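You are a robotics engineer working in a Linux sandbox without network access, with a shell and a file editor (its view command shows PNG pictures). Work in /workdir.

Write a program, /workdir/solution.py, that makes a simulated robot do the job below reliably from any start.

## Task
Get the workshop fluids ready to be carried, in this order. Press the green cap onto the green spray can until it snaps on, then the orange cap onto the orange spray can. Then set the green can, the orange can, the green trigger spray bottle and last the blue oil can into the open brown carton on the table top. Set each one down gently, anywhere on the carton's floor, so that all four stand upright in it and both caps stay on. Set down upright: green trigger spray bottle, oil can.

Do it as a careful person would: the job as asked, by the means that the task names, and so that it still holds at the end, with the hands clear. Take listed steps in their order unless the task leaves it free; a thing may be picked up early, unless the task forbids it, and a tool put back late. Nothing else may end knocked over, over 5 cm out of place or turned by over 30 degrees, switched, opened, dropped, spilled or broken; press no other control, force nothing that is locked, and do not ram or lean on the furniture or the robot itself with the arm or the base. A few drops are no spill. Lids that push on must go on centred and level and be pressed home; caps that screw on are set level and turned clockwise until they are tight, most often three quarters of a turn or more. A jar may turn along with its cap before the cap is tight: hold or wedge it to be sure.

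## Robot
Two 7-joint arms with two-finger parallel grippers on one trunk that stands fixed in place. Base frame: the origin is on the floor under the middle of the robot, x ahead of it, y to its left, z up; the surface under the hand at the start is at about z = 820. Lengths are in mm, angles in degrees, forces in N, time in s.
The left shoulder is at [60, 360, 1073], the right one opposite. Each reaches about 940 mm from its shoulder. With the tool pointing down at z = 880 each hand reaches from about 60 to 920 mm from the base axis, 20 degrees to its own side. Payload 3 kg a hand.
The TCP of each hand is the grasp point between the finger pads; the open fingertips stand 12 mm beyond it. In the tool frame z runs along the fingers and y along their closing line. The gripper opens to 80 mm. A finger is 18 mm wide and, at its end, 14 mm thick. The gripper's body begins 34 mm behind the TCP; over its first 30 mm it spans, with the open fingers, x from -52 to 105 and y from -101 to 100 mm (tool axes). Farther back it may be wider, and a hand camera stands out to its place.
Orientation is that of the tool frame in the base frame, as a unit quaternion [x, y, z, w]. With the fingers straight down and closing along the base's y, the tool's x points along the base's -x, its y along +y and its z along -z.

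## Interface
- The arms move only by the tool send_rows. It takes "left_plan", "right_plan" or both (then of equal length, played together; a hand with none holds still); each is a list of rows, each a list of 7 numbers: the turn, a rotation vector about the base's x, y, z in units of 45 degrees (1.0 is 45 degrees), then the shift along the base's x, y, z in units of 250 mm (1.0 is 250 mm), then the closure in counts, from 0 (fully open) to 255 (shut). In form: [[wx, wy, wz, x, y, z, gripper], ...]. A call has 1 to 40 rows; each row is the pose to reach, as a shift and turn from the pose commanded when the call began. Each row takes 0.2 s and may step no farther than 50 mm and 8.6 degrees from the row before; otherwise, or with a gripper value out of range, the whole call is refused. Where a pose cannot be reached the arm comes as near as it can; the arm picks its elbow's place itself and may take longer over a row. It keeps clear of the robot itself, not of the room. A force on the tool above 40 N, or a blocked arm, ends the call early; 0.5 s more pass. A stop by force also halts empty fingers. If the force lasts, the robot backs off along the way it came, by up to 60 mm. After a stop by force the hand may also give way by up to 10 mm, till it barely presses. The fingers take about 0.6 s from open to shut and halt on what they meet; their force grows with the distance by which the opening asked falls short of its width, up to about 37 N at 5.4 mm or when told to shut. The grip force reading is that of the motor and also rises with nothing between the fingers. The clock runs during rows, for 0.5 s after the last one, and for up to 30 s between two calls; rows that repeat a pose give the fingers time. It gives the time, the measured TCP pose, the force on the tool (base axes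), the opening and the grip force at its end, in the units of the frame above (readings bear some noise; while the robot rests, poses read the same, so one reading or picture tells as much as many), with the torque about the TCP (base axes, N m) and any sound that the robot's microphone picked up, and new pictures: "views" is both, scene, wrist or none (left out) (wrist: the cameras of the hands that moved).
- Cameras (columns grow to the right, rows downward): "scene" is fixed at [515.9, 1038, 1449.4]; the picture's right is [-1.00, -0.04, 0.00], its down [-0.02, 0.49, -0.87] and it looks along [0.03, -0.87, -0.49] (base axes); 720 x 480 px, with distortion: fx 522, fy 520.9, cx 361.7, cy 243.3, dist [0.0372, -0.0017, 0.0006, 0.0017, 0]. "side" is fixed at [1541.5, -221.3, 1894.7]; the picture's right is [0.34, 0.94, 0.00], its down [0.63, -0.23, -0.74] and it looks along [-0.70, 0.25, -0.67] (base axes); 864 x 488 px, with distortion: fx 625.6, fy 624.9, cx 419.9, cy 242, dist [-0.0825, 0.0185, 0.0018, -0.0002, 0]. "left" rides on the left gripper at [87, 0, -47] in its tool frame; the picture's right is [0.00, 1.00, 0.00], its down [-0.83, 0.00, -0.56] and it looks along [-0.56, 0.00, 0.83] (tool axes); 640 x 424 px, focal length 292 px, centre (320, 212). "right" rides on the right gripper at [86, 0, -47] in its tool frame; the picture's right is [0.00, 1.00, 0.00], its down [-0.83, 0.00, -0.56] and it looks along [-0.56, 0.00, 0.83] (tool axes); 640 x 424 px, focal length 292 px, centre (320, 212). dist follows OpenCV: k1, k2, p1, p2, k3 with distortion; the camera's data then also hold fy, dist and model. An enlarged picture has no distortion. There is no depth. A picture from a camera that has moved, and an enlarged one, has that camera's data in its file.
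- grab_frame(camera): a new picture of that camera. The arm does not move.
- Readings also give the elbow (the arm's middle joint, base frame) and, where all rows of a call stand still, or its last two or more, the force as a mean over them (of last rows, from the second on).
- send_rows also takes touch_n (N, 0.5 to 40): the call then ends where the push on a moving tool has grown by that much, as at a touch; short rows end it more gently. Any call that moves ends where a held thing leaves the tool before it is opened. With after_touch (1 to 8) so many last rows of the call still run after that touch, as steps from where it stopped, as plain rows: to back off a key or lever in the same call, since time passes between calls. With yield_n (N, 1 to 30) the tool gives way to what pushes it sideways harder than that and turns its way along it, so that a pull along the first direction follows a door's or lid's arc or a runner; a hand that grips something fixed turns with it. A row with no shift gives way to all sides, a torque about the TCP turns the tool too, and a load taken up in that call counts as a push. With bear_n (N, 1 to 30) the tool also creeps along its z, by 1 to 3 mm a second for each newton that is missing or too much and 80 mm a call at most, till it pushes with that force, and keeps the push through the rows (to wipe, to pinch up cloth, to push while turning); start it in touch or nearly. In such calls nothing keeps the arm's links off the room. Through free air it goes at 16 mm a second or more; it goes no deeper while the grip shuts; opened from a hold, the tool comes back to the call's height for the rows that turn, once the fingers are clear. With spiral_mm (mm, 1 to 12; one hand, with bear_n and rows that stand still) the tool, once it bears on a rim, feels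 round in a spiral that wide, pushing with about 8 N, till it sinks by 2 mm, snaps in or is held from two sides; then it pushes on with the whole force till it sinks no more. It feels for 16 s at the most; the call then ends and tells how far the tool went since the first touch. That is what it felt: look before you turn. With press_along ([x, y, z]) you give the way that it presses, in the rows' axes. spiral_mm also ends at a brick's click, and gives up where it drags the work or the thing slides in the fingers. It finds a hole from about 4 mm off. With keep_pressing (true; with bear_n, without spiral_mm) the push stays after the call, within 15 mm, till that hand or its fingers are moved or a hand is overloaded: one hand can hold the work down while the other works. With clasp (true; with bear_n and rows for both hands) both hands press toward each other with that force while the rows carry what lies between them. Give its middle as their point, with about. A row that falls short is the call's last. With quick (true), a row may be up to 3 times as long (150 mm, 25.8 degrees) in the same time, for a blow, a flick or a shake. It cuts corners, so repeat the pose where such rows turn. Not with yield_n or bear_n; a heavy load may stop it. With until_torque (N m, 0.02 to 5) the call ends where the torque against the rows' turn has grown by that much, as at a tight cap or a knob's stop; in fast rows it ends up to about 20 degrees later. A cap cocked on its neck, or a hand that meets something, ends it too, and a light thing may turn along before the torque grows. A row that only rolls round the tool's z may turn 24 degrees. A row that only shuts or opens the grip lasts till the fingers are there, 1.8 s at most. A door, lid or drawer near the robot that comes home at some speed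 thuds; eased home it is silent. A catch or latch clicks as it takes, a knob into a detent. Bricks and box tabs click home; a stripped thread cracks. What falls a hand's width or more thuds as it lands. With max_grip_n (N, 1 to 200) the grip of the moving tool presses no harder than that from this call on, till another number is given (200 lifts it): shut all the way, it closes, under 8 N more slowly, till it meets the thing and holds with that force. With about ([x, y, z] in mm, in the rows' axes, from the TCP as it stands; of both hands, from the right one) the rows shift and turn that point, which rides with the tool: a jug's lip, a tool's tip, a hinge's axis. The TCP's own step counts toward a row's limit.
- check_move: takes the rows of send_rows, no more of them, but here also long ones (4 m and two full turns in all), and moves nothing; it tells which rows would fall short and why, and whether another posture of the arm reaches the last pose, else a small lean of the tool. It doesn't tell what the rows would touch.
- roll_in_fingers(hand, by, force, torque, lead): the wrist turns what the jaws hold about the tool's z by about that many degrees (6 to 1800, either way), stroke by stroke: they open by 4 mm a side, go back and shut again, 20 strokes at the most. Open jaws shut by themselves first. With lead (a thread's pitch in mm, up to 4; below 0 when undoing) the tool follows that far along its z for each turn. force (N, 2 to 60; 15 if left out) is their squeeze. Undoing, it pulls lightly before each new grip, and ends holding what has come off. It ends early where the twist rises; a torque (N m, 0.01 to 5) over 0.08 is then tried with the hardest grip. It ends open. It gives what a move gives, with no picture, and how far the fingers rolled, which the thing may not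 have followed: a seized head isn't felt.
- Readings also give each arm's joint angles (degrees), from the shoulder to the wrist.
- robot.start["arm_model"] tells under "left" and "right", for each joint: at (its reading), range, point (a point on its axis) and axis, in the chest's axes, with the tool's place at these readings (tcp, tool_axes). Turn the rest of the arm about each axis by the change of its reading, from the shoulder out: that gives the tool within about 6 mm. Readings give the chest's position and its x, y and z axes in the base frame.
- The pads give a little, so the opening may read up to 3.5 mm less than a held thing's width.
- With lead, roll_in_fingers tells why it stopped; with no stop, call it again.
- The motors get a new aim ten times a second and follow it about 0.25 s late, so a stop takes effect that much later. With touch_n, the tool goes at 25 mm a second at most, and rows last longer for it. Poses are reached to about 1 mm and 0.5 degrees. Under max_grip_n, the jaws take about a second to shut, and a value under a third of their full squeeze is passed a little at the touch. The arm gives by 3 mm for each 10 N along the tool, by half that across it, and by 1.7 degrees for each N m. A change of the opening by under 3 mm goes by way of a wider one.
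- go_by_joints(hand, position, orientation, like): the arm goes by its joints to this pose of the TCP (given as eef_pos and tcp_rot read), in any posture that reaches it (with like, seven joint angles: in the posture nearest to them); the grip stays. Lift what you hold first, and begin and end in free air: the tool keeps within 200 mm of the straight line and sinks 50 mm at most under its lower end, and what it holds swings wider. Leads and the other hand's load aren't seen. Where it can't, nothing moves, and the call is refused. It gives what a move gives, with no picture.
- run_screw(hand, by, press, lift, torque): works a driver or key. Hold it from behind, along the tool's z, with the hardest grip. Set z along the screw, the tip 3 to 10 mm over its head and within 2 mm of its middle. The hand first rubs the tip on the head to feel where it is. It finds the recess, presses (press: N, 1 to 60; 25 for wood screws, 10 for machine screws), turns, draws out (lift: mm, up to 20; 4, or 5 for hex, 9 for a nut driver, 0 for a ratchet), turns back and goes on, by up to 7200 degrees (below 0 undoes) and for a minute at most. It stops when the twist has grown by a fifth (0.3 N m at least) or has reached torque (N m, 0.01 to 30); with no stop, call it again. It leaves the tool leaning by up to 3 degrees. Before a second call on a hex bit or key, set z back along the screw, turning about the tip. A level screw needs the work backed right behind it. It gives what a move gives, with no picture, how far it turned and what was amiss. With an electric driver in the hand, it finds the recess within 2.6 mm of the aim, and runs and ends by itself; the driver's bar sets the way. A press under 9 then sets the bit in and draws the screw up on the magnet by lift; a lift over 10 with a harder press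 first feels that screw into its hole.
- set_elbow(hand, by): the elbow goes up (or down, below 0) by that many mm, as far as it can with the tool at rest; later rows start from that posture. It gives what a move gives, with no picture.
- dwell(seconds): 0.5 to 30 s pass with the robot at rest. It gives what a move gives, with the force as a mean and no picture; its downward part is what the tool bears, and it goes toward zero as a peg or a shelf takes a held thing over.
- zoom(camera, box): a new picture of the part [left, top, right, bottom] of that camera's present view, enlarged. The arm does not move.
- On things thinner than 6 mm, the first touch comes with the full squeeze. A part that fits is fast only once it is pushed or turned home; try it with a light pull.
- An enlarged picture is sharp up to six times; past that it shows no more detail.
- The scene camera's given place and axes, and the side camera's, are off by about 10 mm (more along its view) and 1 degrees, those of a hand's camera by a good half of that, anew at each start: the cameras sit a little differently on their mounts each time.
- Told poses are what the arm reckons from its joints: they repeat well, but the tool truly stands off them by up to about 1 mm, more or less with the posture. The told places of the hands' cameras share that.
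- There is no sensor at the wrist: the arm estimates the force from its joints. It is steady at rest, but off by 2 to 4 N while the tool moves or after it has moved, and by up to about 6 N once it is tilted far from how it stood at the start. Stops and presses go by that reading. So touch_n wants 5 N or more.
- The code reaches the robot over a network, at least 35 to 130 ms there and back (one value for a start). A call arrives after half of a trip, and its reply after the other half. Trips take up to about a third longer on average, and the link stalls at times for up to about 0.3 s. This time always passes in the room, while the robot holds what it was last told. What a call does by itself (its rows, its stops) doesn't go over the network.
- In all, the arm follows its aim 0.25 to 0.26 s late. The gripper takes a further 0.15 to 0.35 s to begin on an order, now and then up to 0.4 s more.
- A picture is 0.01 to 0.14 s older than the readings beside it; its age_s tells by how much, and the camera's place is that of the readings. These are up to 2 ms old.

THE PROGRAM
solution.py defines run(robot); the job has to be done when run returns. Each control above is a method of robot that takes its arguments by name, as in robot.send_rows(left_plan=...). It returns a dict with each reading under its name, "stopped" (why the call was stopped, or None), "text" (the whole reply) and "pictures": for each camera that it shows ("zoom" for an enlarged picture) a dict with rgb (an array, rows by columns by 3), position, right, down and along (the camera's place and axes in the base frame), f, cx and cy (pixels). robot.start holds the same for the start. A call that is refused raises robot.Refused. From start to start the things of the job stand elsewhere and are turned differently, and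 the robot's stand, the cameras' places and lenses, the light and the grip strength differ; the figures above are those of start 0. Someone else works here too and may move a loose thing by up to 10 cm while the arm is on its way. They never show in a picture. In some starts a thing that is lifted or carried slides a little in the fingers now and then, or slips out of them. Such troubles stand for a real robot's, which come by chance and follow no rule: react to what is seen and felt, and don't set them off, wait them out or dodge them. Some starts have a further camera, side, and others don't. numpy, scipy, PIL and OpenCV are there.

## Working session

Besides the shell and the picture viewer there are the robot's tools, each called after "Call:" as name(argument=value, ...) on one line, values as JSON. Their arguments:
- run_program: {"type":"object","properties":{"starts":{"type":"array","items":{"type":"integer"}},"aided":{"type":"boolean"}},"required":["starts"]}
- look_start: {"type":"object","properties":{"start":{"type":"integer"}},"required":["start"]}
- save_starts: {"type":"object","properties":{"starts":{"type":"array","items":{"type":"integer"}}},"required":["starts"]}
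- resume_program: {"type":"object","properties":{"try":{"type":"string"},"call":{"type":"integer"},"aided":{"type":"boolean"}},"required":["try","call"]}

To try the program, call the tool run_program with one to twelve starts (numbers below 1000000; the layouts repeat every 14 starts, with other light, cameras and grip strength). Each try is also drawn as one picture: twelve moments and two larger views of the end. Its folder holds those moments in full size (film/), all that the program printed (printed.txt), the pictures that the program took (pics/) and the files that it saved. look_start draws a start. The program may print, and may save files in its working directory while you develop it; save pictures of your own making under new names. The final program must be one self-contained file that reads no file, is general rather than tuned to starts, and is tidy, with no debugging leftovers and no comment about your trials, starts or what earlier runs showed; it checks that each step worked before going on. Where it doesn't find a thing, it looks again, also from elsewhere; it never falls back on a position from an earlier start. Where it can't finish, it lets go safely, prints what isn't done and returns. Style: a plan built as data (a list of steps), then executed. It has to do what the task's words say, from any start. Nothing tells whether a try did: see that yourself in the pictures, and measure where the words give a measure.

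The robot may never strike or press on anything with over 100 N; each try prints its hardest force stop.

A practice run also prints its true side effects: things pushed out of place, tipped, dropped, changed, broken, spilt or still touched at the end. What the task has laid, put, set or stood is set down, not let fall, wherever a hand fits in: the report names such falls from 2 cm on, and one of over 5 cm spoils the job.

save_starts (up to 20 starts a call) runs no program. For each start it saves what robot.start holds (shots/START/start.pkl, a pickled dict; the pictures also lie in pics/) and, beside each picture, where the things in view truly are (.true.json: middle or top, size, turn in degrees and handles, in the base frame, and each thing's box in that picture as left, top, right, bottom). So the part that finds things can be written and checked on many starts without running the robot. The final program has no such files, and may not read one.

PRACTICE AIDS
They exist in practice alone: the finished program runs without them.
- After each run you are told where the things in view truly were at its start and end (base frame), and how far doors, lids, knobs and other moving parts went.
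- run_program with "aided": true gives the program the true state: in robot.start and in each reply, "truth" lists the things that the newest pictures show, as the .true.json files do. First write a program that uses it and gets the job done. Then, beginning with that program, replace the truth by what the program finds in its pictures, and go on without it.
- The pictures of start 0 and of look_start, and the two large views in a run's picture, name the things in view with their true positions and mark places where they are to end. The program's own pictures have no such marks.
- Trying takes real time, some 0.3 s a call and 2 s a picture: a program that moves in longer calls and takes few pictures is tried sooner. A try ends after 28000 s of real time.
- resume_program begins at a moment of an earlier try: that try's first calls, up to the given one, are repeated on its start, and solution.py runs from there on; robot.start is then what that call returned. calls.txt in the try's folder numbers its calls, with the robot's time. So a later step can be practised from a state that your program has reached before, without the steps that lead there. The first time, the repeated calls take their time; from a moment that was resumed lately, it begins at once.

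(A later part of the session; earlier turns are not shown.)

```bash
cd /workdir; cat parts/p1* parts/p2* parts/p3*
```

```text
"""Caps two spray cans and packs them, a spray bottle and an oil can into a carton.

The hand cameras survey the bench and calibrate themselves on it. Every thing is found by
fitting a small 3D model to the pictures, and is looked at again just before it is touched.
Lengths are in mm, angles in degrees. A tool pose is (x, y, z, yaw, lean): with yaw and lean 0
the fingers point straight down and close along y; a lean swings them toward the yaw's heading.
"""
import itertools
from collections import namedtuple
from dataclasses import dataclass, field, replace
from functools import cached_property

import cv2
import numpy as np
from scipy.optimize import least_squares
from scipy.spatial import ConvexHull
from scipy.spatial.transform import Rotation

TABLE = 820.0
UP = np.array([0.0, 0.0, 1.0])
SIDES = {"left": 1, "right": -1}


class Trouble(Exception):
    """A step did not work out."""


# ---------------------------------------------------------------- geometry

def about_z(angle):
    a = np.radians(angle)
    c, s, o = np.cos(a), np.sin(a), np.zeros_like(a)
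    return np.stack([c, -s, o, s, c, o, o, o, o + 1], -1).reshape(np.shape(a) + (3, 3))


def about_y(angle):
    a = np.radians(angle)
    c, s, o = np.cos(a), np.sin(a), np.zeros_like(a)
    return np.stack([c, o, s, o, o + 1, o, -s, o, c], -1).reshape(np.shape(a) + (3, 3))


def tool_axes(pose):
    pose = np.asarray(pose, float)
    return about_z(pose[..., 3]) @ about_y(180 - pose[..., 4])


def wrap(angle):
    return (angle + 180) % 360 - 180


def unit(v):
    return v / np.maximum(np.linalg.norm(v, axis=-1, keepdims=True), 1e-9)


CORNERS = np.array(list(itertools.product((-1, 1), repeat=3)))
BALL = unit(np.array([point for point in itertools.product((-1, 0, 1), repeat=3) if any(point)]))


def dot(a, b):
    return (a * b).sum(-1)


def ramp(value, zero, one):
    return np.clip((value - zero) / (one - zero), 0, 1)


def raised(pose, by):
    return np.asarray(pose, float) + [0, 0, by, 0, 0]


def sampled(waypoints, mm, degrees):
    """Poses along straight legs, no farther apart than the given steps."""
    poses = [np.asarray(waypoints[0], float)]
    for a, b in zip(waypoints, waypoints[1:]):
        d = np.subtract(b, a)
        count = int(np.ceil(max(np.linalg.norm(d[:3]) / mm, np.linalg.norm(d[3:]) / degrees, 1)))
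        poses += [a + d * k / count for k in range(1, count + 1)]
    return np.array(poses)


def solid(x, y, z, corner=0.0):
    """A box given by three ranges, with its upright edges rounded."""
    ranges = np.array([x, y, z], float)
    return np.r_[ranges.mean(1), (ranges[:, 1] - ranges[:, 0]) / 2, corner]


def drum(radius, bottom, top):
    return solid((-radius, radius), (-radius, radius), (bottom, top), radius)


def solid_distance(solids, points):
    """Signed distance from points to the nearest of the solids."""
    best = np.inf
    for cx, cy, cz, a, b, c, corner in np.float32(solids):
        x = np.abs(points[..., 0] - cx) - a + corner
        y = np.abs(points[..., 1] - cy) - b + corner
        z = np.abs(points[..., 2] - cz) - c
        flat = np.hypot(np.maximum(x, 0), np.maximum(y, 0)) + np.minimum(np.maximum(x, y), 0) - corner
        best = np.minimum(best, np.hypot(np.maximum(flat, 0), np.maximum(z, 0))
                          + np.minimum(np.maximum(flat, z), 0))
    return best


def solid_points(solids):
    """Points that fill the solids out to their surfaces."""
    points = []
    for box in solids:
        centre, half, corner = box[:3], box[3:6], box[6]
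        axes = [np.linspace(-h, h, int(2 * h / step) + 2) for h, step in zip(half, (11, 11, 22))]
        grid = np.stack(np.meshgrid(*axes), -1).reshape(-1, 3)
        core = np.clip(grid[:, :2], corner - half[:2], half[:2] - corner)
        out = grid[:, :2] - core
        grid[:, :2] = core + unit(out) * np.minimum(np.linalg.norm(out, axis=1, keepdims=True), corner)
        points.append(centre + grid)
    return np.concatenate(points)


def clearance(solids, places, axes, points, enough=40.0):
    """The gap, up to `enough`, between the points and the solids in each of several poses."""
    places, axes = np.float32(places).reshape(-1, 3), np.float32(axes).reshape(-1, 3, 3)
    points = np.float32(points)
    low = np.min([s[:3] - s[3:6] for s in solids], 0) - enough
    high = np.max([s[:3] + s[3:6] for s in solids], 0) + enough
    gaps = np.full(len(places), enough)
    for i, (place, turn) in enumerate(zip(places, axes)):
        local = (points - place) @ turn
        local = local[((local > low) & (local < high)).all(1)]
        if len(local):
            gaps[i] = min(enough, solid_distance(solids, local).min())
    return gaps

# ---------------------------------------------------------------- the things

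class Part:
    """A convex piece of one colour."""

    def __init__(self, colour, points):
        self.colour, self.points = colour, np.asarray(points, float)
        self.hue = "grey" if colour == "white" else colour
        self.faces = np.unique(ConvexHull(self.points).equations.round(4), axis=0)
        self.centre = (self.points.min(0) + self.points.max(0)) / 2
        self.radius = np.linalg.norm(self.points - self.centre, axis=1).max()

    def depths(self, eye, rays):
        """How far along each unit ray from the eye the part begins; infinite where the ray misses it."""
        depths, toward = np.full(len(rays), np.inf), self.centre - eye
        near = np.flatnonzero(dot(toward, toward) - (rays @ toward) ** 2 < self.radius ** 2)
        if len(near):
            slopes = rays[near] @ self.faces[:, :3].T
            crossings = -(self.faces @ np.r_[eye, 1]) / np.where(slopes == 0, 1e-9, slopes)
            enter = np.where(slopes < 0, crossings, 0).max(1)
            depths[near] = np.where(enter < np.where(slopes < 0, np.inf, crossings).min(1), enter, np.inf)
        return depths


# A grasp gives, for the upright thing, the height on its axis at which the fingers aim, the tool's yaw
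# against the thing's (None on a round thing), the tool's lean, and how far the TCP stays short of the axis.
# On a lying thing the yaw turns the hand further, so that it can also take a cap by its two ends.
Grasp = namedtuple("Grasp", "height yaw lean short", defaults=[0])
# A mark is a place on a model where a hue or an edge is looked for.
Mark = namedtuple("Mark", "channel point weight tangent")


class Kind:
    """A model: parts and sharp lines for the eye, solids for keeping clear, and for the hand
    the width in the fingers, the grasps when it is upright and those when it has toppled."""

    def __init__(self, parts, solids, lines=(), width=0, grasps=(), rescues=()):
        self.parts, self.solids, self.lines = parts, solids, lines
        self.width, self.grasps, self.rescues = width, grasps, rescues
        self.cloud = solid_points(solids)
        self.round = all(box[3] == box[6] for box in solids)

    @cached_property
    def marks(self):
        """Marks along the sharp lines, and in and around the parts of each hue."""
        marks = []
        for line in self.lines:
            points = sampled(np.array(line, float), 9, 1)
            marks += [Mark("edges", (a + b) / 2, 2 / len(points) / len(self.lines), unit(b - a))
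                      for a, b in itertools.pairwise(points)]
        grid = np.stack(np.meshgrid(*[np.arange(-186, 240, 12.0)] * 3), -1).reshape(-1, 3)
        grid = np.random.default_rng(0).permutation(grid[(solid_distance(self.solids, grid) < 22) & (grid[:, 2] > 0)])
        for hue in HUES:
            parts = [part for part in self.parts if part.hue == hue]
            if parts:
                gap = np.min([(grid @ part.faces[:, :3].T + part.faces[:, 3]).max(1) for part in parts], 0)
                inside, around = [part.centre for part in parts] + list(grid[gap < -1.5]), grid[(gap > 8) & (gap < 20)]
                for points, weight in ((inside[:60], 1), (around[:60], -0.7)):
                    marks += [Mark(hue, point, weight / len(points), None) for point in points]
        return marks


HUES = ("green", "orange", "blue", "yellow", "grey")
VIVID = HUES[:4]
CAP_HEIGHT, CAP_SEAT = 45.0, 130.0
CARTON_HALF = np.array([160.0, 100.0])
CARTON_HEIGHT, CARTON_WALL = 90.0, 3.0


def lathe(colour, *rings):
    """A part from rings (height, radius) or (height, radius along x, radius along y)."""
    a = np.linspace(0, 2 * np.pi, 40, endpoint=False)
    return Part(colour, np.concatenate([
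        np.stack([ring[1] * np.cos(a), ring[-1] * np.sin(a), np.full_like(a, ring[0])], 1) for ring in rings]))


def slab(colour, half_width, *outline):
    """A part from its side view, a list of (x, z)."""
    return Part(colour, np.array([(x, y, z) for x, z in outline for y in (-half_width, half_width)], float))


def strip(colour, half_width, half_thickness, *line):
    """A chain of parts along a line of (x, z)."""
    parts = []
    for a, b in itertools.pairwise(np.array(line, float)):
        n = half_thickness * unit(b - a)[::-1] * [1, -1]
        parts.append(slab(colour, half_width, a + n, a - n, b + n, b - n))
    return parts


def tube(colour, *line):
    """A chain of parts along a line of (x, z, radius)."""
    return [Part(colour, np.concatenate([[x, 0, z] + r * BALL for x, z, r in pair]))
            for pair in itertools.pairwise(line)]


def ring(height, radius):
    return [(radius * np.cos(a), radius * np.sin(a), height) for a in np.linspace(0, 2 * np.pi, 25)]


def cap_part(colour, foot):
    return lathe(colour, (foot, 32.8), (foot + 41, 31.9), (foot + 44, 30.6), (foot + 45, 28))


def both_ways(*grasps):
    """Grasps given as (height, lean, short), leaning one way and the other."""
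    return [Grasp(height, None, side * lean, short)
            for height, lean, short in grasps for side in ((1, -1) if lean else (1,))]


def cap_grasps(foot):
    return both_ways(*((foot + height, lean, 0) for height, lean in ((20, 0), (23, 15), (28, 28), (30, 34), (32, 40))))


def cap_kind(colour):
    rescues = [Grasp(31, None, 32), Grasp(30, None, -58, 6)]
    rescues += both_ways((22, 90, 7), (15, 122, 6), (14, 148, 0), (22, 165, 0), (25, 180, 0))
    rescues += [Grasp(CAP_HEIGHT / 2, yaw, lean, 21) for yaw in (90, -90) for lean in (90, 115, -115)]
    return Kind([cap_part(colour, 0)], [drum(33, 0, 46)], [], 66, cap_grasps(0), rescues)


def can_kind(colour=None):
    body, across = lathe("label", (0.5, 32.7), (126, 32.7)), [(85, 90, 7), (110, 90, 7)]
    if colour:
        return Kind([body, lathe("metal", (126, 32.1), (130, 31.8)), cap_part(colour, CAP_SEAT)],
                    [drum(33, 0, 176)], [], 66, cap_grasps(CAP_SEAT), both_ways(*across, (160, 58, 6)))
    dome = lathe("metal", (126, 32), (130, 31), (135, 28.7), (141, 25.5), (146, 20), (150, 16.5))
    return Kind([body, dome, lathe("plastic", (151, 8), (160.5, 8), (161.5, 7))],
                [drum(33, 0, 140), drum(18, 0, 162)], [ring(1, 32.5), ring(127, 32), ring(149, 16.5)],
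                66, both_ways((116, 62, 6)), both_ways(*across, (116, 62, 6)))


def bottle_kind():
    parts = [lathe("green", (0, 39, 24), (5, 41, 26), (19, 41, 26)), lathe("label", (19, 41, 26), (63, 41, 26)),
             lathe("green", (63, 41, 26), (76, 41, 26), (90, 37, 24), (100, 32, 22), (133, 14, 14)),
             lathe("green", (133, 13.5), (160, 13.5)), lathe("yellow", (160, 16.5), (181, 16.5)),
             lathe("yellow", (181, 11), (192, 11)),
             slab("white", 11.5, (-46, 223.5), (-11, 222.5), (-11, 192), (-46, 202)),
             slab("white", 11.5, (-11, 222.5), (22, 221.5), (31, 214.5), (39, 183), (33, 180), (-11, 192)),
             slab("yellow", 8, (-59, 222), (-46, 222), (-46, 206), (-59, 206)),
             *strip("yellow", 5, 4.5, (-36, 199), (-43, 172), (-41, 156))]
    grasps = [Grasp(206, yaw, side * lean) for yaw, side in ((0, -1), (180, 1)) for lean in (0, -12, 15, 30, 42)]
    solids = [solid((-42, 42), (-27, 27), (0, 115), 20), solid((-59, 40), (-15, 15), (0, 225))]
    return Kind(parts, solids, [], 28, grasps, both_ways((140, 88, 2)))


def oil_can_kind():
    parts = [lathe("blue", (0, 37), (3, 38.5), (68, 38.5), (97, 17)), lathe("brass", (97, 19.5), (110, 19.5), (115, 9)),
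             lathe("brass", (115, 8.5), (131, 8.5)),
             *tube("brass", (-4, 133, 4.3), (-11, 147, 4.3), (-20, 159, 4.1), (-30, 168.5, 4), (-42, 176, 3.8),
                   (-56, 181, 3.6), (-78, 183.5, 3.2), (-100, 184, 2.7), (-121, 182, 2.2)),
             *strip("metal", 6.2, 0.8, (9, 128), (27, 132), (45, 128), (60, 121)),
             *strip("blue", 6, 1, (19, 107), (45, 104), (58, 99), (63, 85), (63, 35), (55, 25), (39, 18))]
    solids = [drum(39, 0, 85), drum(24, 0, 115), solid((-10, 65), (-8, 8), (0, 134)),
              solid((-45, 0), (-5, 5), (130, 180)), solid((-123, -40), (-5, 5), (170, 187))]
    grasps = [Grasp(131, yaw, side * lean) for yaw, side in ((0, -1), (180, 1)) for lean in (21, 30, 38)]
    return Kind(parts, solids, [[(-60, 0, 183), (-120, 0, 183)]], 17, grasps)


def carton_kind():
    (a, b), t, height = CARTON_HALF, CARTON_WALL, (0, CARTON_HEIGHT)
    walls = [solid((-a, a), (b - t, b), height), solid((-a, a), (-b, t - b), height),
             solid((a - t, a), (-b, b), height), solid((-a, t - a), (-b, b), height)]
    rim = [(x * (a - t / 2), y * (b - t / 2), CARTON_HEIGHT) for x, y in ((1, 1), (-1, 1), (-1, -1), (1, -1), (1, 1))]
    return Kind([Part("brown", wall[:3] + wall[3:6] * CORNERS) for wall in walls], walls, [rim])


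CAPS = {"green can": "green cap", "orange can": "orange cap"}
CANS = {cap: can for can, cap in CAPS.items()}
BARE_CAN = can_kind()
CAPPED = {"green can": can_kind("green"), "orange can": can_kind("orange")}
KINDS = {"carton": carton_kind(), "spray bottle": bottle_kind(), "oil can": oil_can_kind(),
         "green can": BARE_CAN, "orange can": BARE_CAN,
         "green cap": cap_kind("green"), "orange cap": cap_kind("orange")}


@dataclass
class Thing:
    """A thing with the middle of its foot at `place`."""
    name: str
    kind: Kind = field(repr=False)
    place: np.ndarray
    axes: np.ndarray = field(repr=False)

    @property
    def yaw(self):
        return np.degrees(np.arctan2(self.axes[1, 0] - self.axes[0, 1], self.axes[0, 0] + self.axes[1, 1]))

    @property
    def tilt(self):
        return np.degrees(np.arccos(np.clip(self.axes[2, 2], -1, 1)))

    @property
    def is_upright(self):
        return self.tilt < 45

    @property
    def middle(self):
        return self.to_base(self.kind.cloud.mean(0))

    @property
    def bottom(self):
        return self.to_base(self.kind.cloud)[:, 2].min()

    @property
    def is_round(self):
        return bool(self.kind.round and abs(self.axes[2, 2]) > 0.99)

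    def moved(self, step):
        """The thing after a shift and a turn (a rotation vector) about its middle."""
        turn = Rotation.from_rotvec(step[3:], degrees=True).as_matrix()
        return replace(self, place=self.middle + step[:3] + turn @ (self.place - self.middle), axes=turn @ self.axes)

    def seen_from(self, place, axes):
        return replace(self, place=(self.place - place) @ axes, axes=axes.T @ self.axes)

    def to_base(self, points):
        return self.place + points @ self.axes.T

    def to_local(self, points):
        return (points - self.place) @ self.axes

    def obstacle(self):
        """Points that fill the thing and the space under it, which a hand from above cannot enter."""
        points = (self.to_base(self.kind.cloud)[None] - np.arange(0, 200, 22)[:, None, None] * UP).reshape(-1, 3)
        points = points[points[:, 2] > TABLE]
        return points[np.unique(np.floor(points / (5, 5, 20)), axis=0, return_index=True)[1]]


def obstacles(things):
    return np.concatenate([thing.obstacle() for thing in things] + [np.empty((0, 3))])


def in_carton(place, carton):
    return bool((np.abs(carton.to_local(place)[:2]) < CARTON_HALF - 15).all())

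# ---------------------------------------------------------------- the arms

# Balls that cover the wrist and the forearm, which bows out to one side: the share of the way
# from the wrist to the elbow, and the offset to that side.
FOREARM = [(0, 15), (0, 85), (0.2, 30), (0.2, 75), (0.4, 40), (0.6, 0)]
FOREARM_RADIUS = 70.0


def hand_solids(opening):
    """The fingers, the gripper's body, its camera and the wrist, in the tool frame."""
    half = opening / 2
    solids = [solid((-24, 24), (-102, 102), (-62, -34), 12), solid((-31, 31), (-103, 103), (-112, -62), 15),
              solid((-53, 110), (-19, 19), (-100, -43)), solid((-44, 44), (-104, 104), (-152, -108), 35),
              drum(48, -260, -150)]
    for side in (1, -1):
        solids.append(solid((-10, 10), sorted((side * half, side * (half + 16))), (-12, 12)))
        solids.append(solid((-11, 11), sorted((side * half, side * (half + 27))), (-34, -12)))
    return solids


class Kinematics:
    """Judges tool poses by the posture that one arm needs for them, with its elbow up."""

    def __init__(self, start, hand):
        model = start["arm_model"][hand]
        point, axis = np.array(model["point"]), np.array(model["axis"])
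        self.side = SIDES[hand]
        self.shoulder = start["chest position"] + point[1] @ np.array(start["chest axes"])
        self.upper = np.linalg.norm(point[3] - point[1])
        self.fore = np.linalg.norm(point[4] - point[3])
        self.skew = np.arccos(abs(dot(unit(point[4] - point[3]), axis[4])))
        self.offset = np.linalg.norm(np.cross(model["tcp"] - point[5], axis[6]))
        self.length = abs(dot(model["tcp"] - point[5], axis[6]))
        self.roll_range = model["range"][6]

    def heading(self, place):
        d = np.asarray(place)[..., :2] - self.shoulder[:2]
        return np.degrees(np.arctan2(d[..., 1], d[..., 0]))

    def posture(self, poses):
        """Balls that cover the wrist and forearm, the arm's stretch and the three wrist angles."""
        poses = np.asarray(poses, float)
        axes = tool_axes(poses)
        along = axes[..., 2]
        flange = poses[..., :3] - self.length * along
        forearm = unit((flange - self.shoulder) * [1, 1, 0])
        for _ in range(6):
            out = unit(forearm - dot(forearm, along)[..., None] * along)
            wrist = flange - self.offset * out
            span = wrist - self.shoulder
            stretch = np.linalg.norm(span, axis=-1)
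            ahead = unit(span * [1, 1, 0])
            cosine = (stretch ** 2 + self.fore ** 2 - self.upper ** 2) / (2 * stretch * self.fore)
            slope = (np.arcsin(span[..., 2] / stretch) - np.arccos(np.clip(cosine, -1, 1)))[..., None]
            elbow = wrist - self.fore * (ahead * np.cos(slope) + UP * np.sin(slope))
            forearm = ahead * np.cos(slope - self.skew) + UP * np.sin(slope - self.skew)
        bend = np.degrees(np.arccos(np.clip(dot(forearm, along), -1, 1)))
        hinge = unit(np.cross(forearm, along))
        twist = np.degrees(np.arccos(np.clip(dot(hinge, np.cross(UP, ahead)), -1, 1)))
        rough = poses[..., 3] - self.heading(poses)
        exact = np.degrees(np.arctan2(-dot(out, axes[..., 1]), -dot(out, axes[..., 0])))
        balls = np.stack([wrist + share * (elbow - wrist) - bulge * self.side * hinge
                          for share, bulge in FOREARM], -2)
        return balls, stretch, twist, bend, self.side * (rough + wrap(exact - rough))

    def strain(self, poses):
        """0 for a comfortable pose, growing toward the arm's limits and infinite beyond them."""
        _, stretch, twist, bend, roll = self.posture(poses)
        room = np.stack([(self.upper + self.fore - 5 - stretch) / 60, (stretch - 235) / 110,
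                         (bend - 14) / 25, (160 - bend) / 25, (110 - twist) / 50,
                         (roll - self.roll_range[0] - 10) / 30, (self.roll_range[1] - 10 - roll) / 30])
        used = np.clip(1 - room, 0, 1)
        return np.where((room > 0).all(0), (used ** 2 + 3 * used ** 16).sum(0), np.inf)

    def clearance(self, poses, opening, points):
        """The gap between the points and the hand, wrist and forearm in each pose."""
        poses = np.reshape(poses, (-1, 5))
        gaps = clearance(hand_solids(opening), poses[:, :3], tool_axes(poses), points)
        balls = self.posture(poses)[0]
        gaps = np.minimum(gaps, balls[..., 2].min(1) - FOREARM_RADIUS - TABLE)
        for i, j in np.argwhere(balls[..., 2] < np.max(points[:, 2], initial=0) + 110):
            gaps[i] = min(gaps[i], np.linalg.norm(points - balls[i, j], axis=1).min() - FOREARM_RADIUS)
        return gaps
```

```bash
cd /workdir; cat parts/p4*
```

```text
# ---------------------------------------------------------------- motion planning

Option = namedtuple("Option", "cost hand grasp pose")
Stage = namedtuple("Stage", "options cells height clashes")
NO_OPTION = Option(np.inf, None, None, None)

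OPEN = 80.0
HOVER = 85.0
CARRY = CARTON_HEIGHT + 28
LEAST_GAP = 6.0
WALL_GAP = 15.0
CROSSING = 260.0    # how far a hand may go over to the other arm's side
CLASH = 100.0
RISES = (0, 45, 95, 145)
YAW_STEPS = np.arange(0, 360, 15)
HAND_CLOUD = solid_points(hand_solids(OPEN))


def crowding(gap):
    """The cost of a gap: nothing when it is wide, infinite when it is too narrow."""
    return np.where(gap >= LEAST_GAP, 3 * (np.maximum(30 - gap, 0) / 24) ** 2, np.inf)


def carried(load, poses):
    """The place and axes at each tool pose of a load, which is a thing given in the tool frame."""
    axes = tool_axes(poses)
    return poses[..., :3] + axes @ load.place, axes @ load.axes


def carried_to(load, pose):
    return Thing(load.name, load.kind, *carried(load, np.asarray(pose, float)))


def by_its_ends(load):
    return abs(load.axes[1, 2]) > 0.7


def upright_grasp(load):
    """The grasp in which the load stands upright."""
    lean = 90 if by_its_ends(load) else np.degrees(np.arctan2(-load.axes[0, 2], -load.axes[2, 2]))
    upright = carried_to(load, [0, 0, 0, 0, lean])
    return Grasp(-upright.place[2], None if load.kind.round else -upright.yaw, lean)


def pose_over(load, foot, yaw, tilt=0):
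    """The tool pose with this yaw that rests the load at this place, upright or with this tilt."""
    lean = upright_grasp(load).lean
    pose = np.array([0, 0, 0, yaw, lean - np.copysign(tilt, lean)])
    there = carried_to(load, pose)
    pose[:3] = foot - [*there.place[:2], there.bottom if tilt else there.place[2]]
    return pose


def grip_poses(thing, grasp):
    """The tool poses that take a resting thing in this grasp, with the closing line level."""
    if thing.is_round:
        yaws = np.arange(0, 360, 5)
    elif thing.is_upright:
        yaws = [thing.yaw + grasp.yaw]
    else:
        yaws = [np.degrees(np.arctan2(thing.axes[1, 2], thing.axes[0, 2])) + 180 * (grasp.lean < 0) + (grasp.yaw or 0)]
    lean = grasp.lean - np.copysign(thing.tilt, grasp.lean)
    poses = np.array([(*thing.to_base(grasp.height * UP), yaw, lean) for yaw in yaws])
    poses[:, :3] -= grasp.short * tool_axes(poses)[..., 2]
    return poses


def past_the_cap(pose):
    """A pose above that of a press, from which the camera sees the can past the held cap."""
    return raised(pose, HOVER) + [*(about_z(pose[3]) @ [max(20 - pose[4], 0), 0, 0]), 0, 0]


def hand_points(pose):
    return pose[:3] + HAND_CLOUD @ tool_axes(pose).T


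def standing_at(thing, option):
    """The thing as it stands when the tool is at this option's pose."""
    return replace(thing, place=option.pose[:3] - option.grasp.height * UP,
                   axes=about_z(option.pose[3] - (option.grasp.yaw or 0)))


class FloorPlan:
    """Maps over the carton's floor that give the distance to the nearest of some points."""
    CELL = 4.0
    HALF = CARTON_HALF + 70

    def __init__(self, carton):
        self.carton = carton
        self.shape = tuple(np.int32(2 * self.HALF / self.CELL) + 1)

    def cells(self, points):
        return np.int32(np.round((self.carton.to_local(points)[..., :2] + self.HALF) / self.CELL))

    def distances(self, points):
        cells = self.cells(points)
        free = np.ones(self.shape, np.uint8)
        free[tuple(cells[((cells >= 0) & (cells < self.shape)).all(1)].T)] = 0
        return np.minimum(cv2.distanceTransform(free, cv2.DIST_L2, 5) * self.CELL, 99)


class Planner:
    """Chooses grasps, places in the carton and routes that the arms reach and that touch nothing."""

    def __init__(self, start):
        self.arms = {hand: Kinematics(start, hand) for hand in SIDES}
        self.bare_places = []
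        self.setbacks = []    # poses on the way to which something went wrong

    def reachable(self, hand, poses, lift):
        """Those of these poses, alike in height and lean, that can be reached straight from above, with their costs."""
        arm = self.arms[hand]
        if hand_points(poses[0])[:, 2].min() < TABLE + LEAST_GAP:
            return poses[:0], []
        poses = np.concatenate([np.c_[poses[:, :3], wrap(poses[:, 3]) + winding, poses[:, 4]] for winding in (-360, 0, 360)])
        costs = arm.strain(poses) + arm.strain(raised(poses, lift)) + np.abs(poses[:, 4]) / 60
        crossing = np.maximum(-arm.side * poses[:, 1], 0)
        costs += np.abs(poses[:, 3] - arm.heading(poses)) / 500 + np.where(crossing < CROSSING, crossing / 300, np.inf)
        for setback in self.setbacks:
            costs += 2 * (np.abs(poses - setback) < [25, 25, 25, 25, 10]).all(1)
        return poses[np.isfinite(costs)], costs[np.isfinite(costs)]

    def reaches(self, hand, grasp, poses, points, lift):
        """Options for those of these poses that the hand can come to, the best first."""
        poses, costs = self.reachable(hand, poses, lift)
        if not len(poses):
            return []
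        costs = costs + crowding(self.arms[hand].clearance(poses, OPEN, points))
        return [Option(costs[i], hand, grasp, poses[i]) for i in np.argsort(costs) if np.isfinite(costs[i])]

    def picks(self, thing, points):
        """The best option for each hand and grasp that can take the thing."""
        grasps = thing.kind.grasps if thing.is_upright else thing.kind.rescues
        found = (self.reaches(hand, grasp, grip_poses(thing, grasp), points, CARRY)
                 for hand in SIDES for grasp in grasps if grasp.yaw is None or not thing.is_round)
        return [options[0] for options in found if options]

    def press(self, hand, grasp, can, points):
        """The best option for pressing a cap that is held in this grasp onto the can, or None."""
        arm, best = self.arms[hand], NO_OPTION
        for option in self.reaches(hand, grasp, raised(grip_poses(can, grasp), CAP_SEAT), points, HOVER):
            view = past_the_cap(option.pose)
            cost = option.cost + arm.strain(view) / 2
            if cost < best.cost - 0.05 and arm.clearance(view, 66, points)[0] > 1.5 * LEAST_GAP:
                best = option._replace(cost=cost)
        return best if best.hand else None

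    def can_be_capped(self, can, others):
        points = obstacles(others)
        return can.is_upright and any(self.press(hand, grasp, can, points) for grasp in cap_grasps(0) for hand in SIDES)

    def rest(self, hand, load, others):
        """The best option for setting a load on the bench, near its goal and as upright as the grasp allows."""
        arm, points, grasp, options = self.arms[hand], obstacles(others), upright_grasp(load), []
        goal = next(other.place for other in others if other.name == CANS.get(load.name, "carton"))
        tilt = 90 * int((abs(grasp.lean) + 25) // 90) if load.name in CANS else 0
        poses = np.array([pose_over(load, 0 * UP, yaw, tilt) for yaw in YAW_STEPS])
        for place in self.bare_places:
            room = np.linalg.norm((points - place)[:, :2], axis=1).min()
            drawback = 3 * ramp(room, 220, 40) + np.linalg.norm(place - goal) / 250 + tilt
            options += [Option(cost + drawback, hand, grasp, pose)
                        for pose, cost in zip(*self.reachable(hand, poses + [*place, 0, 0], HOVER))]
        best = NO_OPTION
        for option in sorted(options, key=lambda option: option.cost)[:150]:
            if option.cost < best.cost - 0.3:
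                there = carried_to(load, option.pose)
                cost = option.cost + crowding(min(arm.clearance(option.pose, OPEN, points)[0],
                                                  clearance(load.kind.solids, there.place, there.axes, points)[0]))
                if cost < best.cost and tilt:
                    cost += min((pick.cost for pick in self.picks(there, points) if abs(pick.grasp.lean) < tilt - 25),
                                default=np.inf) / 2
                if cost < best.cost:
                    best = option._replace(cost=cost)
        return best if best.hand else None

    def clearing_picks(self, thing, others):
        """Options for taking a thing so that the same hand can then rest it on the bench, the best first."""
        options = []
        for pick in self.picks(thing, obstacles(others)):
            if rest := self.rest(pick.hand, thing.seen_from(pick.pose[:3], tool_axes(pick.pose)), others):
                options.append(pick._replace(cost=pick.cost + rest.cost))
        return sorted(options, key=lambda option: option.cost)

    def cap_picks(self, cap, can, others):
        """Options for taking a cap so that the same hand can then press it on, the best first."""
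        options, around_can = [], obstacles(others)
        for pick in self.picks(cap, obstacles(others + [can])):
            if press := self.press(pick.hand, pick.grasp, can, around_can):
                options.append(pick._replace(cost=pick.cost + press.cost + abs(pick.grasp.lean) / 40))
        return sorted(options, key=lambda option: option.cost)

    def spots(self, thing, picks, carton, standing):
        """The best option for each place and turn in which the thing can be stood in the carton."""
        room = CARTON_HALF - CARTON_WALL
        cloud = thing.kind.cloud
        grid = np.array(list(itertools.product(np.linspace(0, 1, 9), np.linspace(0, 1, 3))))
        feet = {}
        for turn in YAW_STEPS:
            turned = (cloud @ about_z(turn if thing.kind.grasps[0].yaw is not None else 0).T)
            low = turned[turned[:, 2] < CARTON_HEIGHT + 10, :2]
            first, last = WALL_GAP - room - low.min(0), room - WALL_GAP - low.max(0)
            spots = first + grid * (last - first)
            feet[turn] = carton.to_base(np.c_[spots, np.full(len(spots), CARTON_WALL)])
        options = []
        for pick in picks:
            grasp = pick.grasp
            poses = np.array([(*foot + grasp.height * UP, carton.yaw + turn + (grasp.yaw or 0), grasp.lean)
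                              for turn in YAW_STEPS for foot in feet[turn]])
            options += [Option(pick.cost + cost, pick.hand, grasp, pose)
                        for pose, cost in zip(*self.reachable(pick.hand, poses, CARRY))]

        contents, everything = obstacles(standing), obstacles(standing + [carton])
        best, squeeze = {}, {}
        for option in sorted(options, key=lambda option: option.cost):
            there = standing_at(thing, option)
            key = (*there.place.round(), 0 if option.grasp.yaw is None else round(there.yaw - carton.yaw) % 360)
            if key not in squeeze:
                overhang = (np.abs(carton.to_local(there.to_base(cloud))[:, :2]) - room).max()
                gap = clearance(thing.kind.solids, there.place, there.axes, contents)[0]
                squeeze[key] = float(crowding(gap - 2)) + max(overhang, 0) / 25
            cost, to_beat = option.cost + squeeze[key], best[key].cost if key in best else np.inf
            if cost < to_beat - 0.1:
                cost += crowding(self.arms[option.hand].clearance(option.pose, OPEN, everything)[0])
                if cost < to_beat:
                    best[key] = option._replace(cost=cost)
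        return sorted(best.values(), key=lambda option: option.cost)

    def layouts(self, things, picks, carton, standing):
        """Options for the first of these things that leave room for the later ones, the best first.

        A later thing claims the room that it and the hand need at its spot and where it is taken from.
        A beam search chooses spots for all, so that the earlier things stand clear of those claims.
        """
        plan, stages = FloorPlan(carton), []
        for k, (thing, its_picks) in enumerate(zip(things, picks)):
            options = self.spots(thing, its_picks, carton, standing + things[k + 1:])
            if not options:
                if not stages:
                    return []
                continue
            placed = [standing_at(thing, option) for option in options]
            clashes = [np.empty((len(stage.options), len(options)), np.float32) for stage in stages]
            top = TABLE + 10 + max((stage.height for stage in stages), default=0)
            at_pick = {pick[1:3]: hand_points(pick.pose) for pick in its_picks}
            for i, (there, option) in enumerate(zip(placed, options) if stages else ()):
                points = np.concatenate([there.to_base(thing.kind.cloud), hand_points(option.pose),
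                                         at_pick[option[1:3]]])
                distances = plan.distances(points[points[:, 2] < top])
                for stage, clash in zip(stages, clashes):
                    clash[:, i] = np.minimum(crowding(distances[stage.cells].min(1) - 4), CLASH)
            for stage, clash in zip(stages, clashes):
                stage.clashes.append(clash)
            outline = cv2.convexHull(np.float32(thing.kind.cloud[:, :2]))[:, 0]
            outline = np.concatenate([np.c_[k * outline, np.zeros(len(outline))] for k in (1, 0.5)])
            cells = np.clip([plan.cells(there.to_base(outline)) for there in placed], 0, np.array(plan.shape) - 1)
            stages.append(Stage(options, (cells[..., 0], cells[..., 1]), thing.kind.cloud[:, 2].max(), []))

        beam = [(0.0, None, [np.float32([option.cost for option in stage.options]) for stage in stages])]
        for stage in stages:
            grown = []
            for total, first, (costs, *later) in beam:
                bounds = total + costs + sum((rest + clash).min(1) for rest, clash in zip(later, stage.clashes))
                for i in np.argsort(bounds)[:40 if first is None else 12]:
                    grown.append((bounds[i], total + costs[i], first or stage.options[i],
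                                  [rest + clash[i] for rest, clash in zip(later, stage.clashes)]))
            beam = [branch[1:] for branch in sorted(grown, key=lambda branch: branch[0])[:300]]
        return list({id(first): first for _, first, _ in beam}.values())

    def route(self, hand, start, goal, load, points):
        """Waypoints up from the start, across and down to the goal, or None if there is no free way."""
        arm = self.arms[hand]
        floor = TABLE + CARRY + max([25] + [pose[2] - carried_to(load, pose).bottom for pose in (start, goal) if load])

        def gaps(poses):
            gap = arm.clearance(poses, load.kind.width if load else OPEN, points)
            if load:
                gap = np.minimum(gap, clearance(load.kind.solids, *carried(load, poses), points))
            return gap

        across = np.cross(UP, unit((goal[:3] - start[:3]) * [1, 1, 0]))
        inward = unit((arm.shoulder - (start[:3] + goal[:3]) / 2) * [1, 1, 0])
        detours = [0 * across] + [k * across for k in (70, -70, 150, -150)] + [k * inward for k in (90, 200)]
        routes = []
        for up, down, detour, crest, (share, pivot) in itertools.product(
                RISES, RISES, detours, (0, 70, 145), ((0.5, False), (0.5, True), (0.25, False), (0.75, False))):
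            first, last = raised(start, max(floor + up - start[2], 0)), raised(goal, max(floor + down - goal[2], 0))
            via = first + share * (last - first) + [*detour, 0, 0]
            via[2] = max(via[2], floor + crest)
            middle = [np.r_[via[:3], first[3:]], np.r_[via[:3], last[3:]]] if pivot else [via]
            way = np.array([start, first, *middle, last, goal])
            length = np.linalg.norm(np.diff(way[:, :3], axis=0), axis=1).sum()
            fuss = 0.3 * np.linalg.norm(detour) + 120 * pivot + 100 * abs(share - 0.5)
            routes.append((length + 0.5 * way[:, 2].max() + fuss, way))
        routes = {way.round().tobytes(): way for _, way in sorted(routes, key=lambda route: route[0])}.values()
        for wanted in (24, 12, LEAST_GAP):
            for way in routes:
                poses = sampled(way[1:-1], 22, 9)
                between = np.linalg.norm(poses[:, None] - [start, goal], axis=2).min(1) > 25
                if np.isfinite(arm.strain(poses[between])).all() and all(
                        gaps(poses[k::4]).min(initial=99) >= wanted for k in (2, 0, 1, 3)):
                    return list(way[1:])
        return None
```

```bash
cd /workdir; cat parts/p7* parts/p8*
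```

```text
# ---------------------------------------------------------------- moving

FAST, STEADY, SLOW = 44.0, 34.0, 5.0    # mm a row
SHUT = 255


class Arms:
    """Sends poses to the two arms and keeps their latest readings."""

    def __init__(self, robot, planner):
        self.robot, self.planner = robot, planner
        self.reading = robot.start
        self.closure = dict.fromkeys(SIDES, 0)

    def width(self, hand):
        return self.reading[f"{hand}_grip_width"]

    def frame(self, hand):
        return (np.array(self.reading[f"{hand}_eef_pos"]),
                Rotation.from_quat(self.reading[f"{hand}_tcp_rot"]).as_matrix())

    def pose(self, hand):
        """The measured pose, its yaw wound as the last joint stands."""
        place, axes = self.frame(hand)
        yaw = np.degrees(np.arctan2(-axes[0, 1], axes[1, 1]))
        along = about_z(-yaw) @ axes[:, 2]
        wound = self.planner.arms[hand].heading(place) + SIDES[hand] * self.reading[f"{hand}_joint angles"][6]
        return np.r_[place, wound + wrap(yaw - wound), np.degrees(np.arctan2(along[0], -along[2]))]

    def rows(self, hand, poses):
        place, axes = self.frame(hand)
        turns = Rotation.from_matrix(tool_axes(poses) @ axes.T).as_rotvec(degrees=True) / 45
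        return [[*turn.tolist(), *((pose[:3] - place) / 250).tolist(), self.closure[hand]]
                for turn, pose in zip(turns, np.asarray(poses))]

    def send(self, rows, **options):
        """Returns why the rows were stopped, if they were, and raises Trouble if shut fingers are empty."""
        try:
            self.reading = self.robot.send_rows(**{f"{hand}_plan": plan for hand, plan in rows.items()}, **options)
        except self.robot.Refused as refusal:
            raise Trouble(f"a move was refused: {refusal}") from refusal
        stopped = self.reading["stopped"]
        if "left the tool" in (stopped or ""):
            self.reading = self.robot.dwell(seconds=0.5)
        for hand in SIDES:
            if self.closure[hand] and self.width(hand) < 3:
                self.closure[hand] = 0
                raise Trouble(f"the {hand} hand has nothing in its fingers")
        return stopped

    def glide(self, goals, speed=FAST, **options):
        """Moves hands along straight lines, easing in and out. Returns why it stopped early, if it did."""
        starts = {hand: self.pose(hand) for hand in goals}
        ways = np.array([goals[hand] - starts[hand] for hand in goals])
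        steps = max(np.linalg.norm(ways[:, :3], axis=1).max() / speed, np.linalg.norm(ways[:, 3:], axis=1).max() / 7.6)
        if steps > 22:
            halfway = {hand: (starts[hand] + goals[hand]) / 2 for hand in goals}
            return self.glide(halfway, speed, **options) or self.glide(goals, speed, **options)
        paces = np.r_[0.4, np.ones(max(int(np.ceil(steps - 0.8)), 0)), 0.4, 0]
        shares = np.cumsum(paces)[:, None] / paces.sum()
        return self.send({hand: self.rows(hand, starts[hand] + shares * way) for hand, way in zip(goals, ways)},
                         **options)

    def follow(self, hand, waypoints, speed=FAST):
        """Moves through free air, and raises Trouble if the hand is stopped or falls short."""
        for waypoint in waypoints:
            if np.abs(waypoint - self.pose(hand)).max() < 0.6:
                continue
            stopped = self.glide({hand: waypoint}, speed)
            if not stopped and np.abs(waypoint - self.pose(hand)).max() > 4:
                stopped = self.glide({hand: waypoint}, speed)
            if stopped:
                raise Trouble(f"the {hand} hand was stopped: {stopped}")
            if np.abs(waypoint - self.pose(hand)).max() > 12:
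                raise Trouble(f"the {hand} hand fell short of its way")

    def settle(self, hand, pose):
        """Brings the hand to a nearby pose as exactly as it goes."""
        self.follow(hand, [pose], STEADY)
        if np.abs(pose - self.pose(hand)).max() > 0.7:
            self.follow(hand, [pose], STEADY)

    def feel_down(self, hand, pose, force):
        """Goes slowly to a pose and tells whether a touch of this force ended the move."""
        return bool(self.glide({hand: pose}, SLOW, touch_n=force))

    def grip(self, hand, closure):
        self.closure[hand] = closure
        for _ in range(2):
            self.send({hand: [[0, 0, 0, 0, 0, 0, closure]] * 2})
            if closure or self.width(hand) > OPEN - 2:
                break
        return self.width(hand)

    def heard(self, sound):
        return any(line.startswith("heard") and sound in line for line in self.reading["text"].splitlines())

# ---------------------------------------------------------------- keeping track of the things

FOUND = 0.36       # the least merit of a thing in several views from afar
CONFIRMED = 0.42   # the same in a view from close by


def other_hand(hand):
    return "right" if hand == "left" else "left"


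class Scene:
    """What is known of the things: those that rest somewhere, and the one in a hand."""

    def __init__(self, robot, arms):
        self.robot, self.arms = robot, arms
        self.cameras = {hand: Camera() for hand in SIDES}
        self.things = {}
        self.holder, self.load = None, None
        self.snapped, self.packed = set(), []
        self.doubted = set()

    def others(self, *names):
        return [thing for name, thing in self.things.items() if name not in names]

    def held(self):
        place, axes = self.arms.frame(self.holder)
        return replace(self.load, place=place + axes @ self.load.place, axes=axes @ self.load.axes)

    def hold(self, hand, thing):
        """Notes that a hand has a thing. If it was packed, those packed after it are due again too."""
        self.holder, self.load = hand, thing.seen_from(*self.arms.frame(hand))
        self.things.pop(thing.name, None)
        self.packed = list(itertools.takewhile(lambda name: name != thing.name, self.packed))

    def release(self):
        self.holder, self.load = None, None

    def look(self, hand):
        arms, other = self.arms, other_hand(hand)
        blockers = [finger_model(arms.width(hand), arms.frame(hand)),
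                    arm_model(arms.planner.arms[other], arms.pose(other), arms.reading[f"{other}_elbow"])]
        if self.load:
            blockers.append(self.held())
        return View(self.robot.grab_frame(camera=hand)["pictures"][hand], self.cameras[hand], blockers)

    def find(self, name, kind, bench, found):
        """Seeks a thing where it was and at the likeliest places that the things found so far leave free."""
        views, others = bench.views, list({**self.things, **found}.values())

        def fits(guesses):
            results = (fit_resting(guess, views, others, 10) for guess in guesses)
            return [result for result in results
                    if result.merit > FOUND and result.size > 100 and overlap(result.thing, found.values()) < 12]

        def search(upright, count=4, apart=8):
            guesses = bench.guesses(postures(name, kind, upright), count, apart)
            results = fits(replace(guess, place=guess.place + CARTON_WALL * UP)
                           if "carton" in found and in_carton(guess.middle, found["carton"]) else guess for guess in guesses)
            return [result for result in results if kind is not BARE_CAN or label_of(result.thing, views, others) == name]

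        unmoved = fits([replace(self.things[name], kind=kind)]) if name in self.things else []
        results = unmoved + search(True)
        if not (unmoved if self.things else results) and name != "carton":
            results += search(False)
            if CANS.get(name) in set(self.things) - self.snapped:
                results += fits([Thing(name, kind, self.things[CANS[name]].place + CAP_SEAT * UP, np.eye(3))])
        results = results or search(True, 16, 2)
        if results:
            thing = max(results, key=lambda result: result.merit).thing
            found[name] = turned_right(thing, views, others) if name in CANS and thing.is_round else thing
        return bool(results)

    def locate(self, bench):
        """Finds all things anew, and returns the names of those that are not found."""
        found = {}
        missing = [name for name in ("carton", "spray bottle", "oil can") if not self.find(name, KINDS[name], bench, found)]
        for can, cap in CAPS.items():
            if can in self.snapped and self.find(can, CAPPED[can], bench, found):
                continue
            apart = dict(found)
            lost = [name for name in (cap, can) if not self.find(name, KINDS[name], bench, apart)]
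            if not lost:
                self.snapped.discard(can)
            if can not in self.snapped:
                found = apart
            missing += lost
        self.things.update(found)
        return missing

    def confirm(self, name, views, if_in_sight=False):
        """Corrects the place of a thing, and raises Trouble if it or one of its neighbours has been moved."""
        thing, others = self.things[name], self.others(name)
        if if_in_sight and len(Edges(thing, views, others, 1).pixel) < 45:
            return
        result = fit_resting(thing, views, others, 10)
        for guess in Bench(views).guesses(postures(name, thing.kind, thing.is_upright), 2, near=thing.middle):
            rival = fit_resting(replace(guess, place=guess.place + (thing.bottom - guess.bottom) * UP), views, others, 10)
            if (rival.merit > max(result.merit + 0.06, CONFIRMED) and rival.size > result.size / 2
                    and overlap(rival.thing, others) < 12 and np.linalg.norm(rival.thing.place - result.thing.place) > 8):
                self.things[name] = rival.thing
                raise Trouble(f"the {name} is not where it was")
        if result.merit < CONFIRMED:
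            self.doubt(name)
        else:
            self.things[name] = result.thing
        for other in others:
            result = fit_resting(other, views, self.others(other.name), 6)
            if result.merit < 0.27 and result.size > 80:
                self.doubt(other.name)

    def doubt(self, name):
        """Calls for a new survey, unless one has already settled the same doubt."""
        if name not in self.doubted:
            self.doubted.add(name)
            raise Trouble(f"the {name} does not seem to be where it was")

    def refit_load(self, view):
        """Corrects how the load sits in the fingers, and tells whether it was seen and has not swung."""
        before = self.held()
        result = fit_held(before, view, self.others(), self.arms.frame(self.holder))
        if result.merit < 0.35:
            return False
        self.hold(self.holder, result.thing)
        return dot(before.axes[:, 2], result.thing.axes[:, 2]) > np.cos(np.radians(6))

    def confirm_load(self, view):
        if not self.refit_load(view):
            raise Trouble(f"the {self.load.name} does not sit in the fingers as it did")
```

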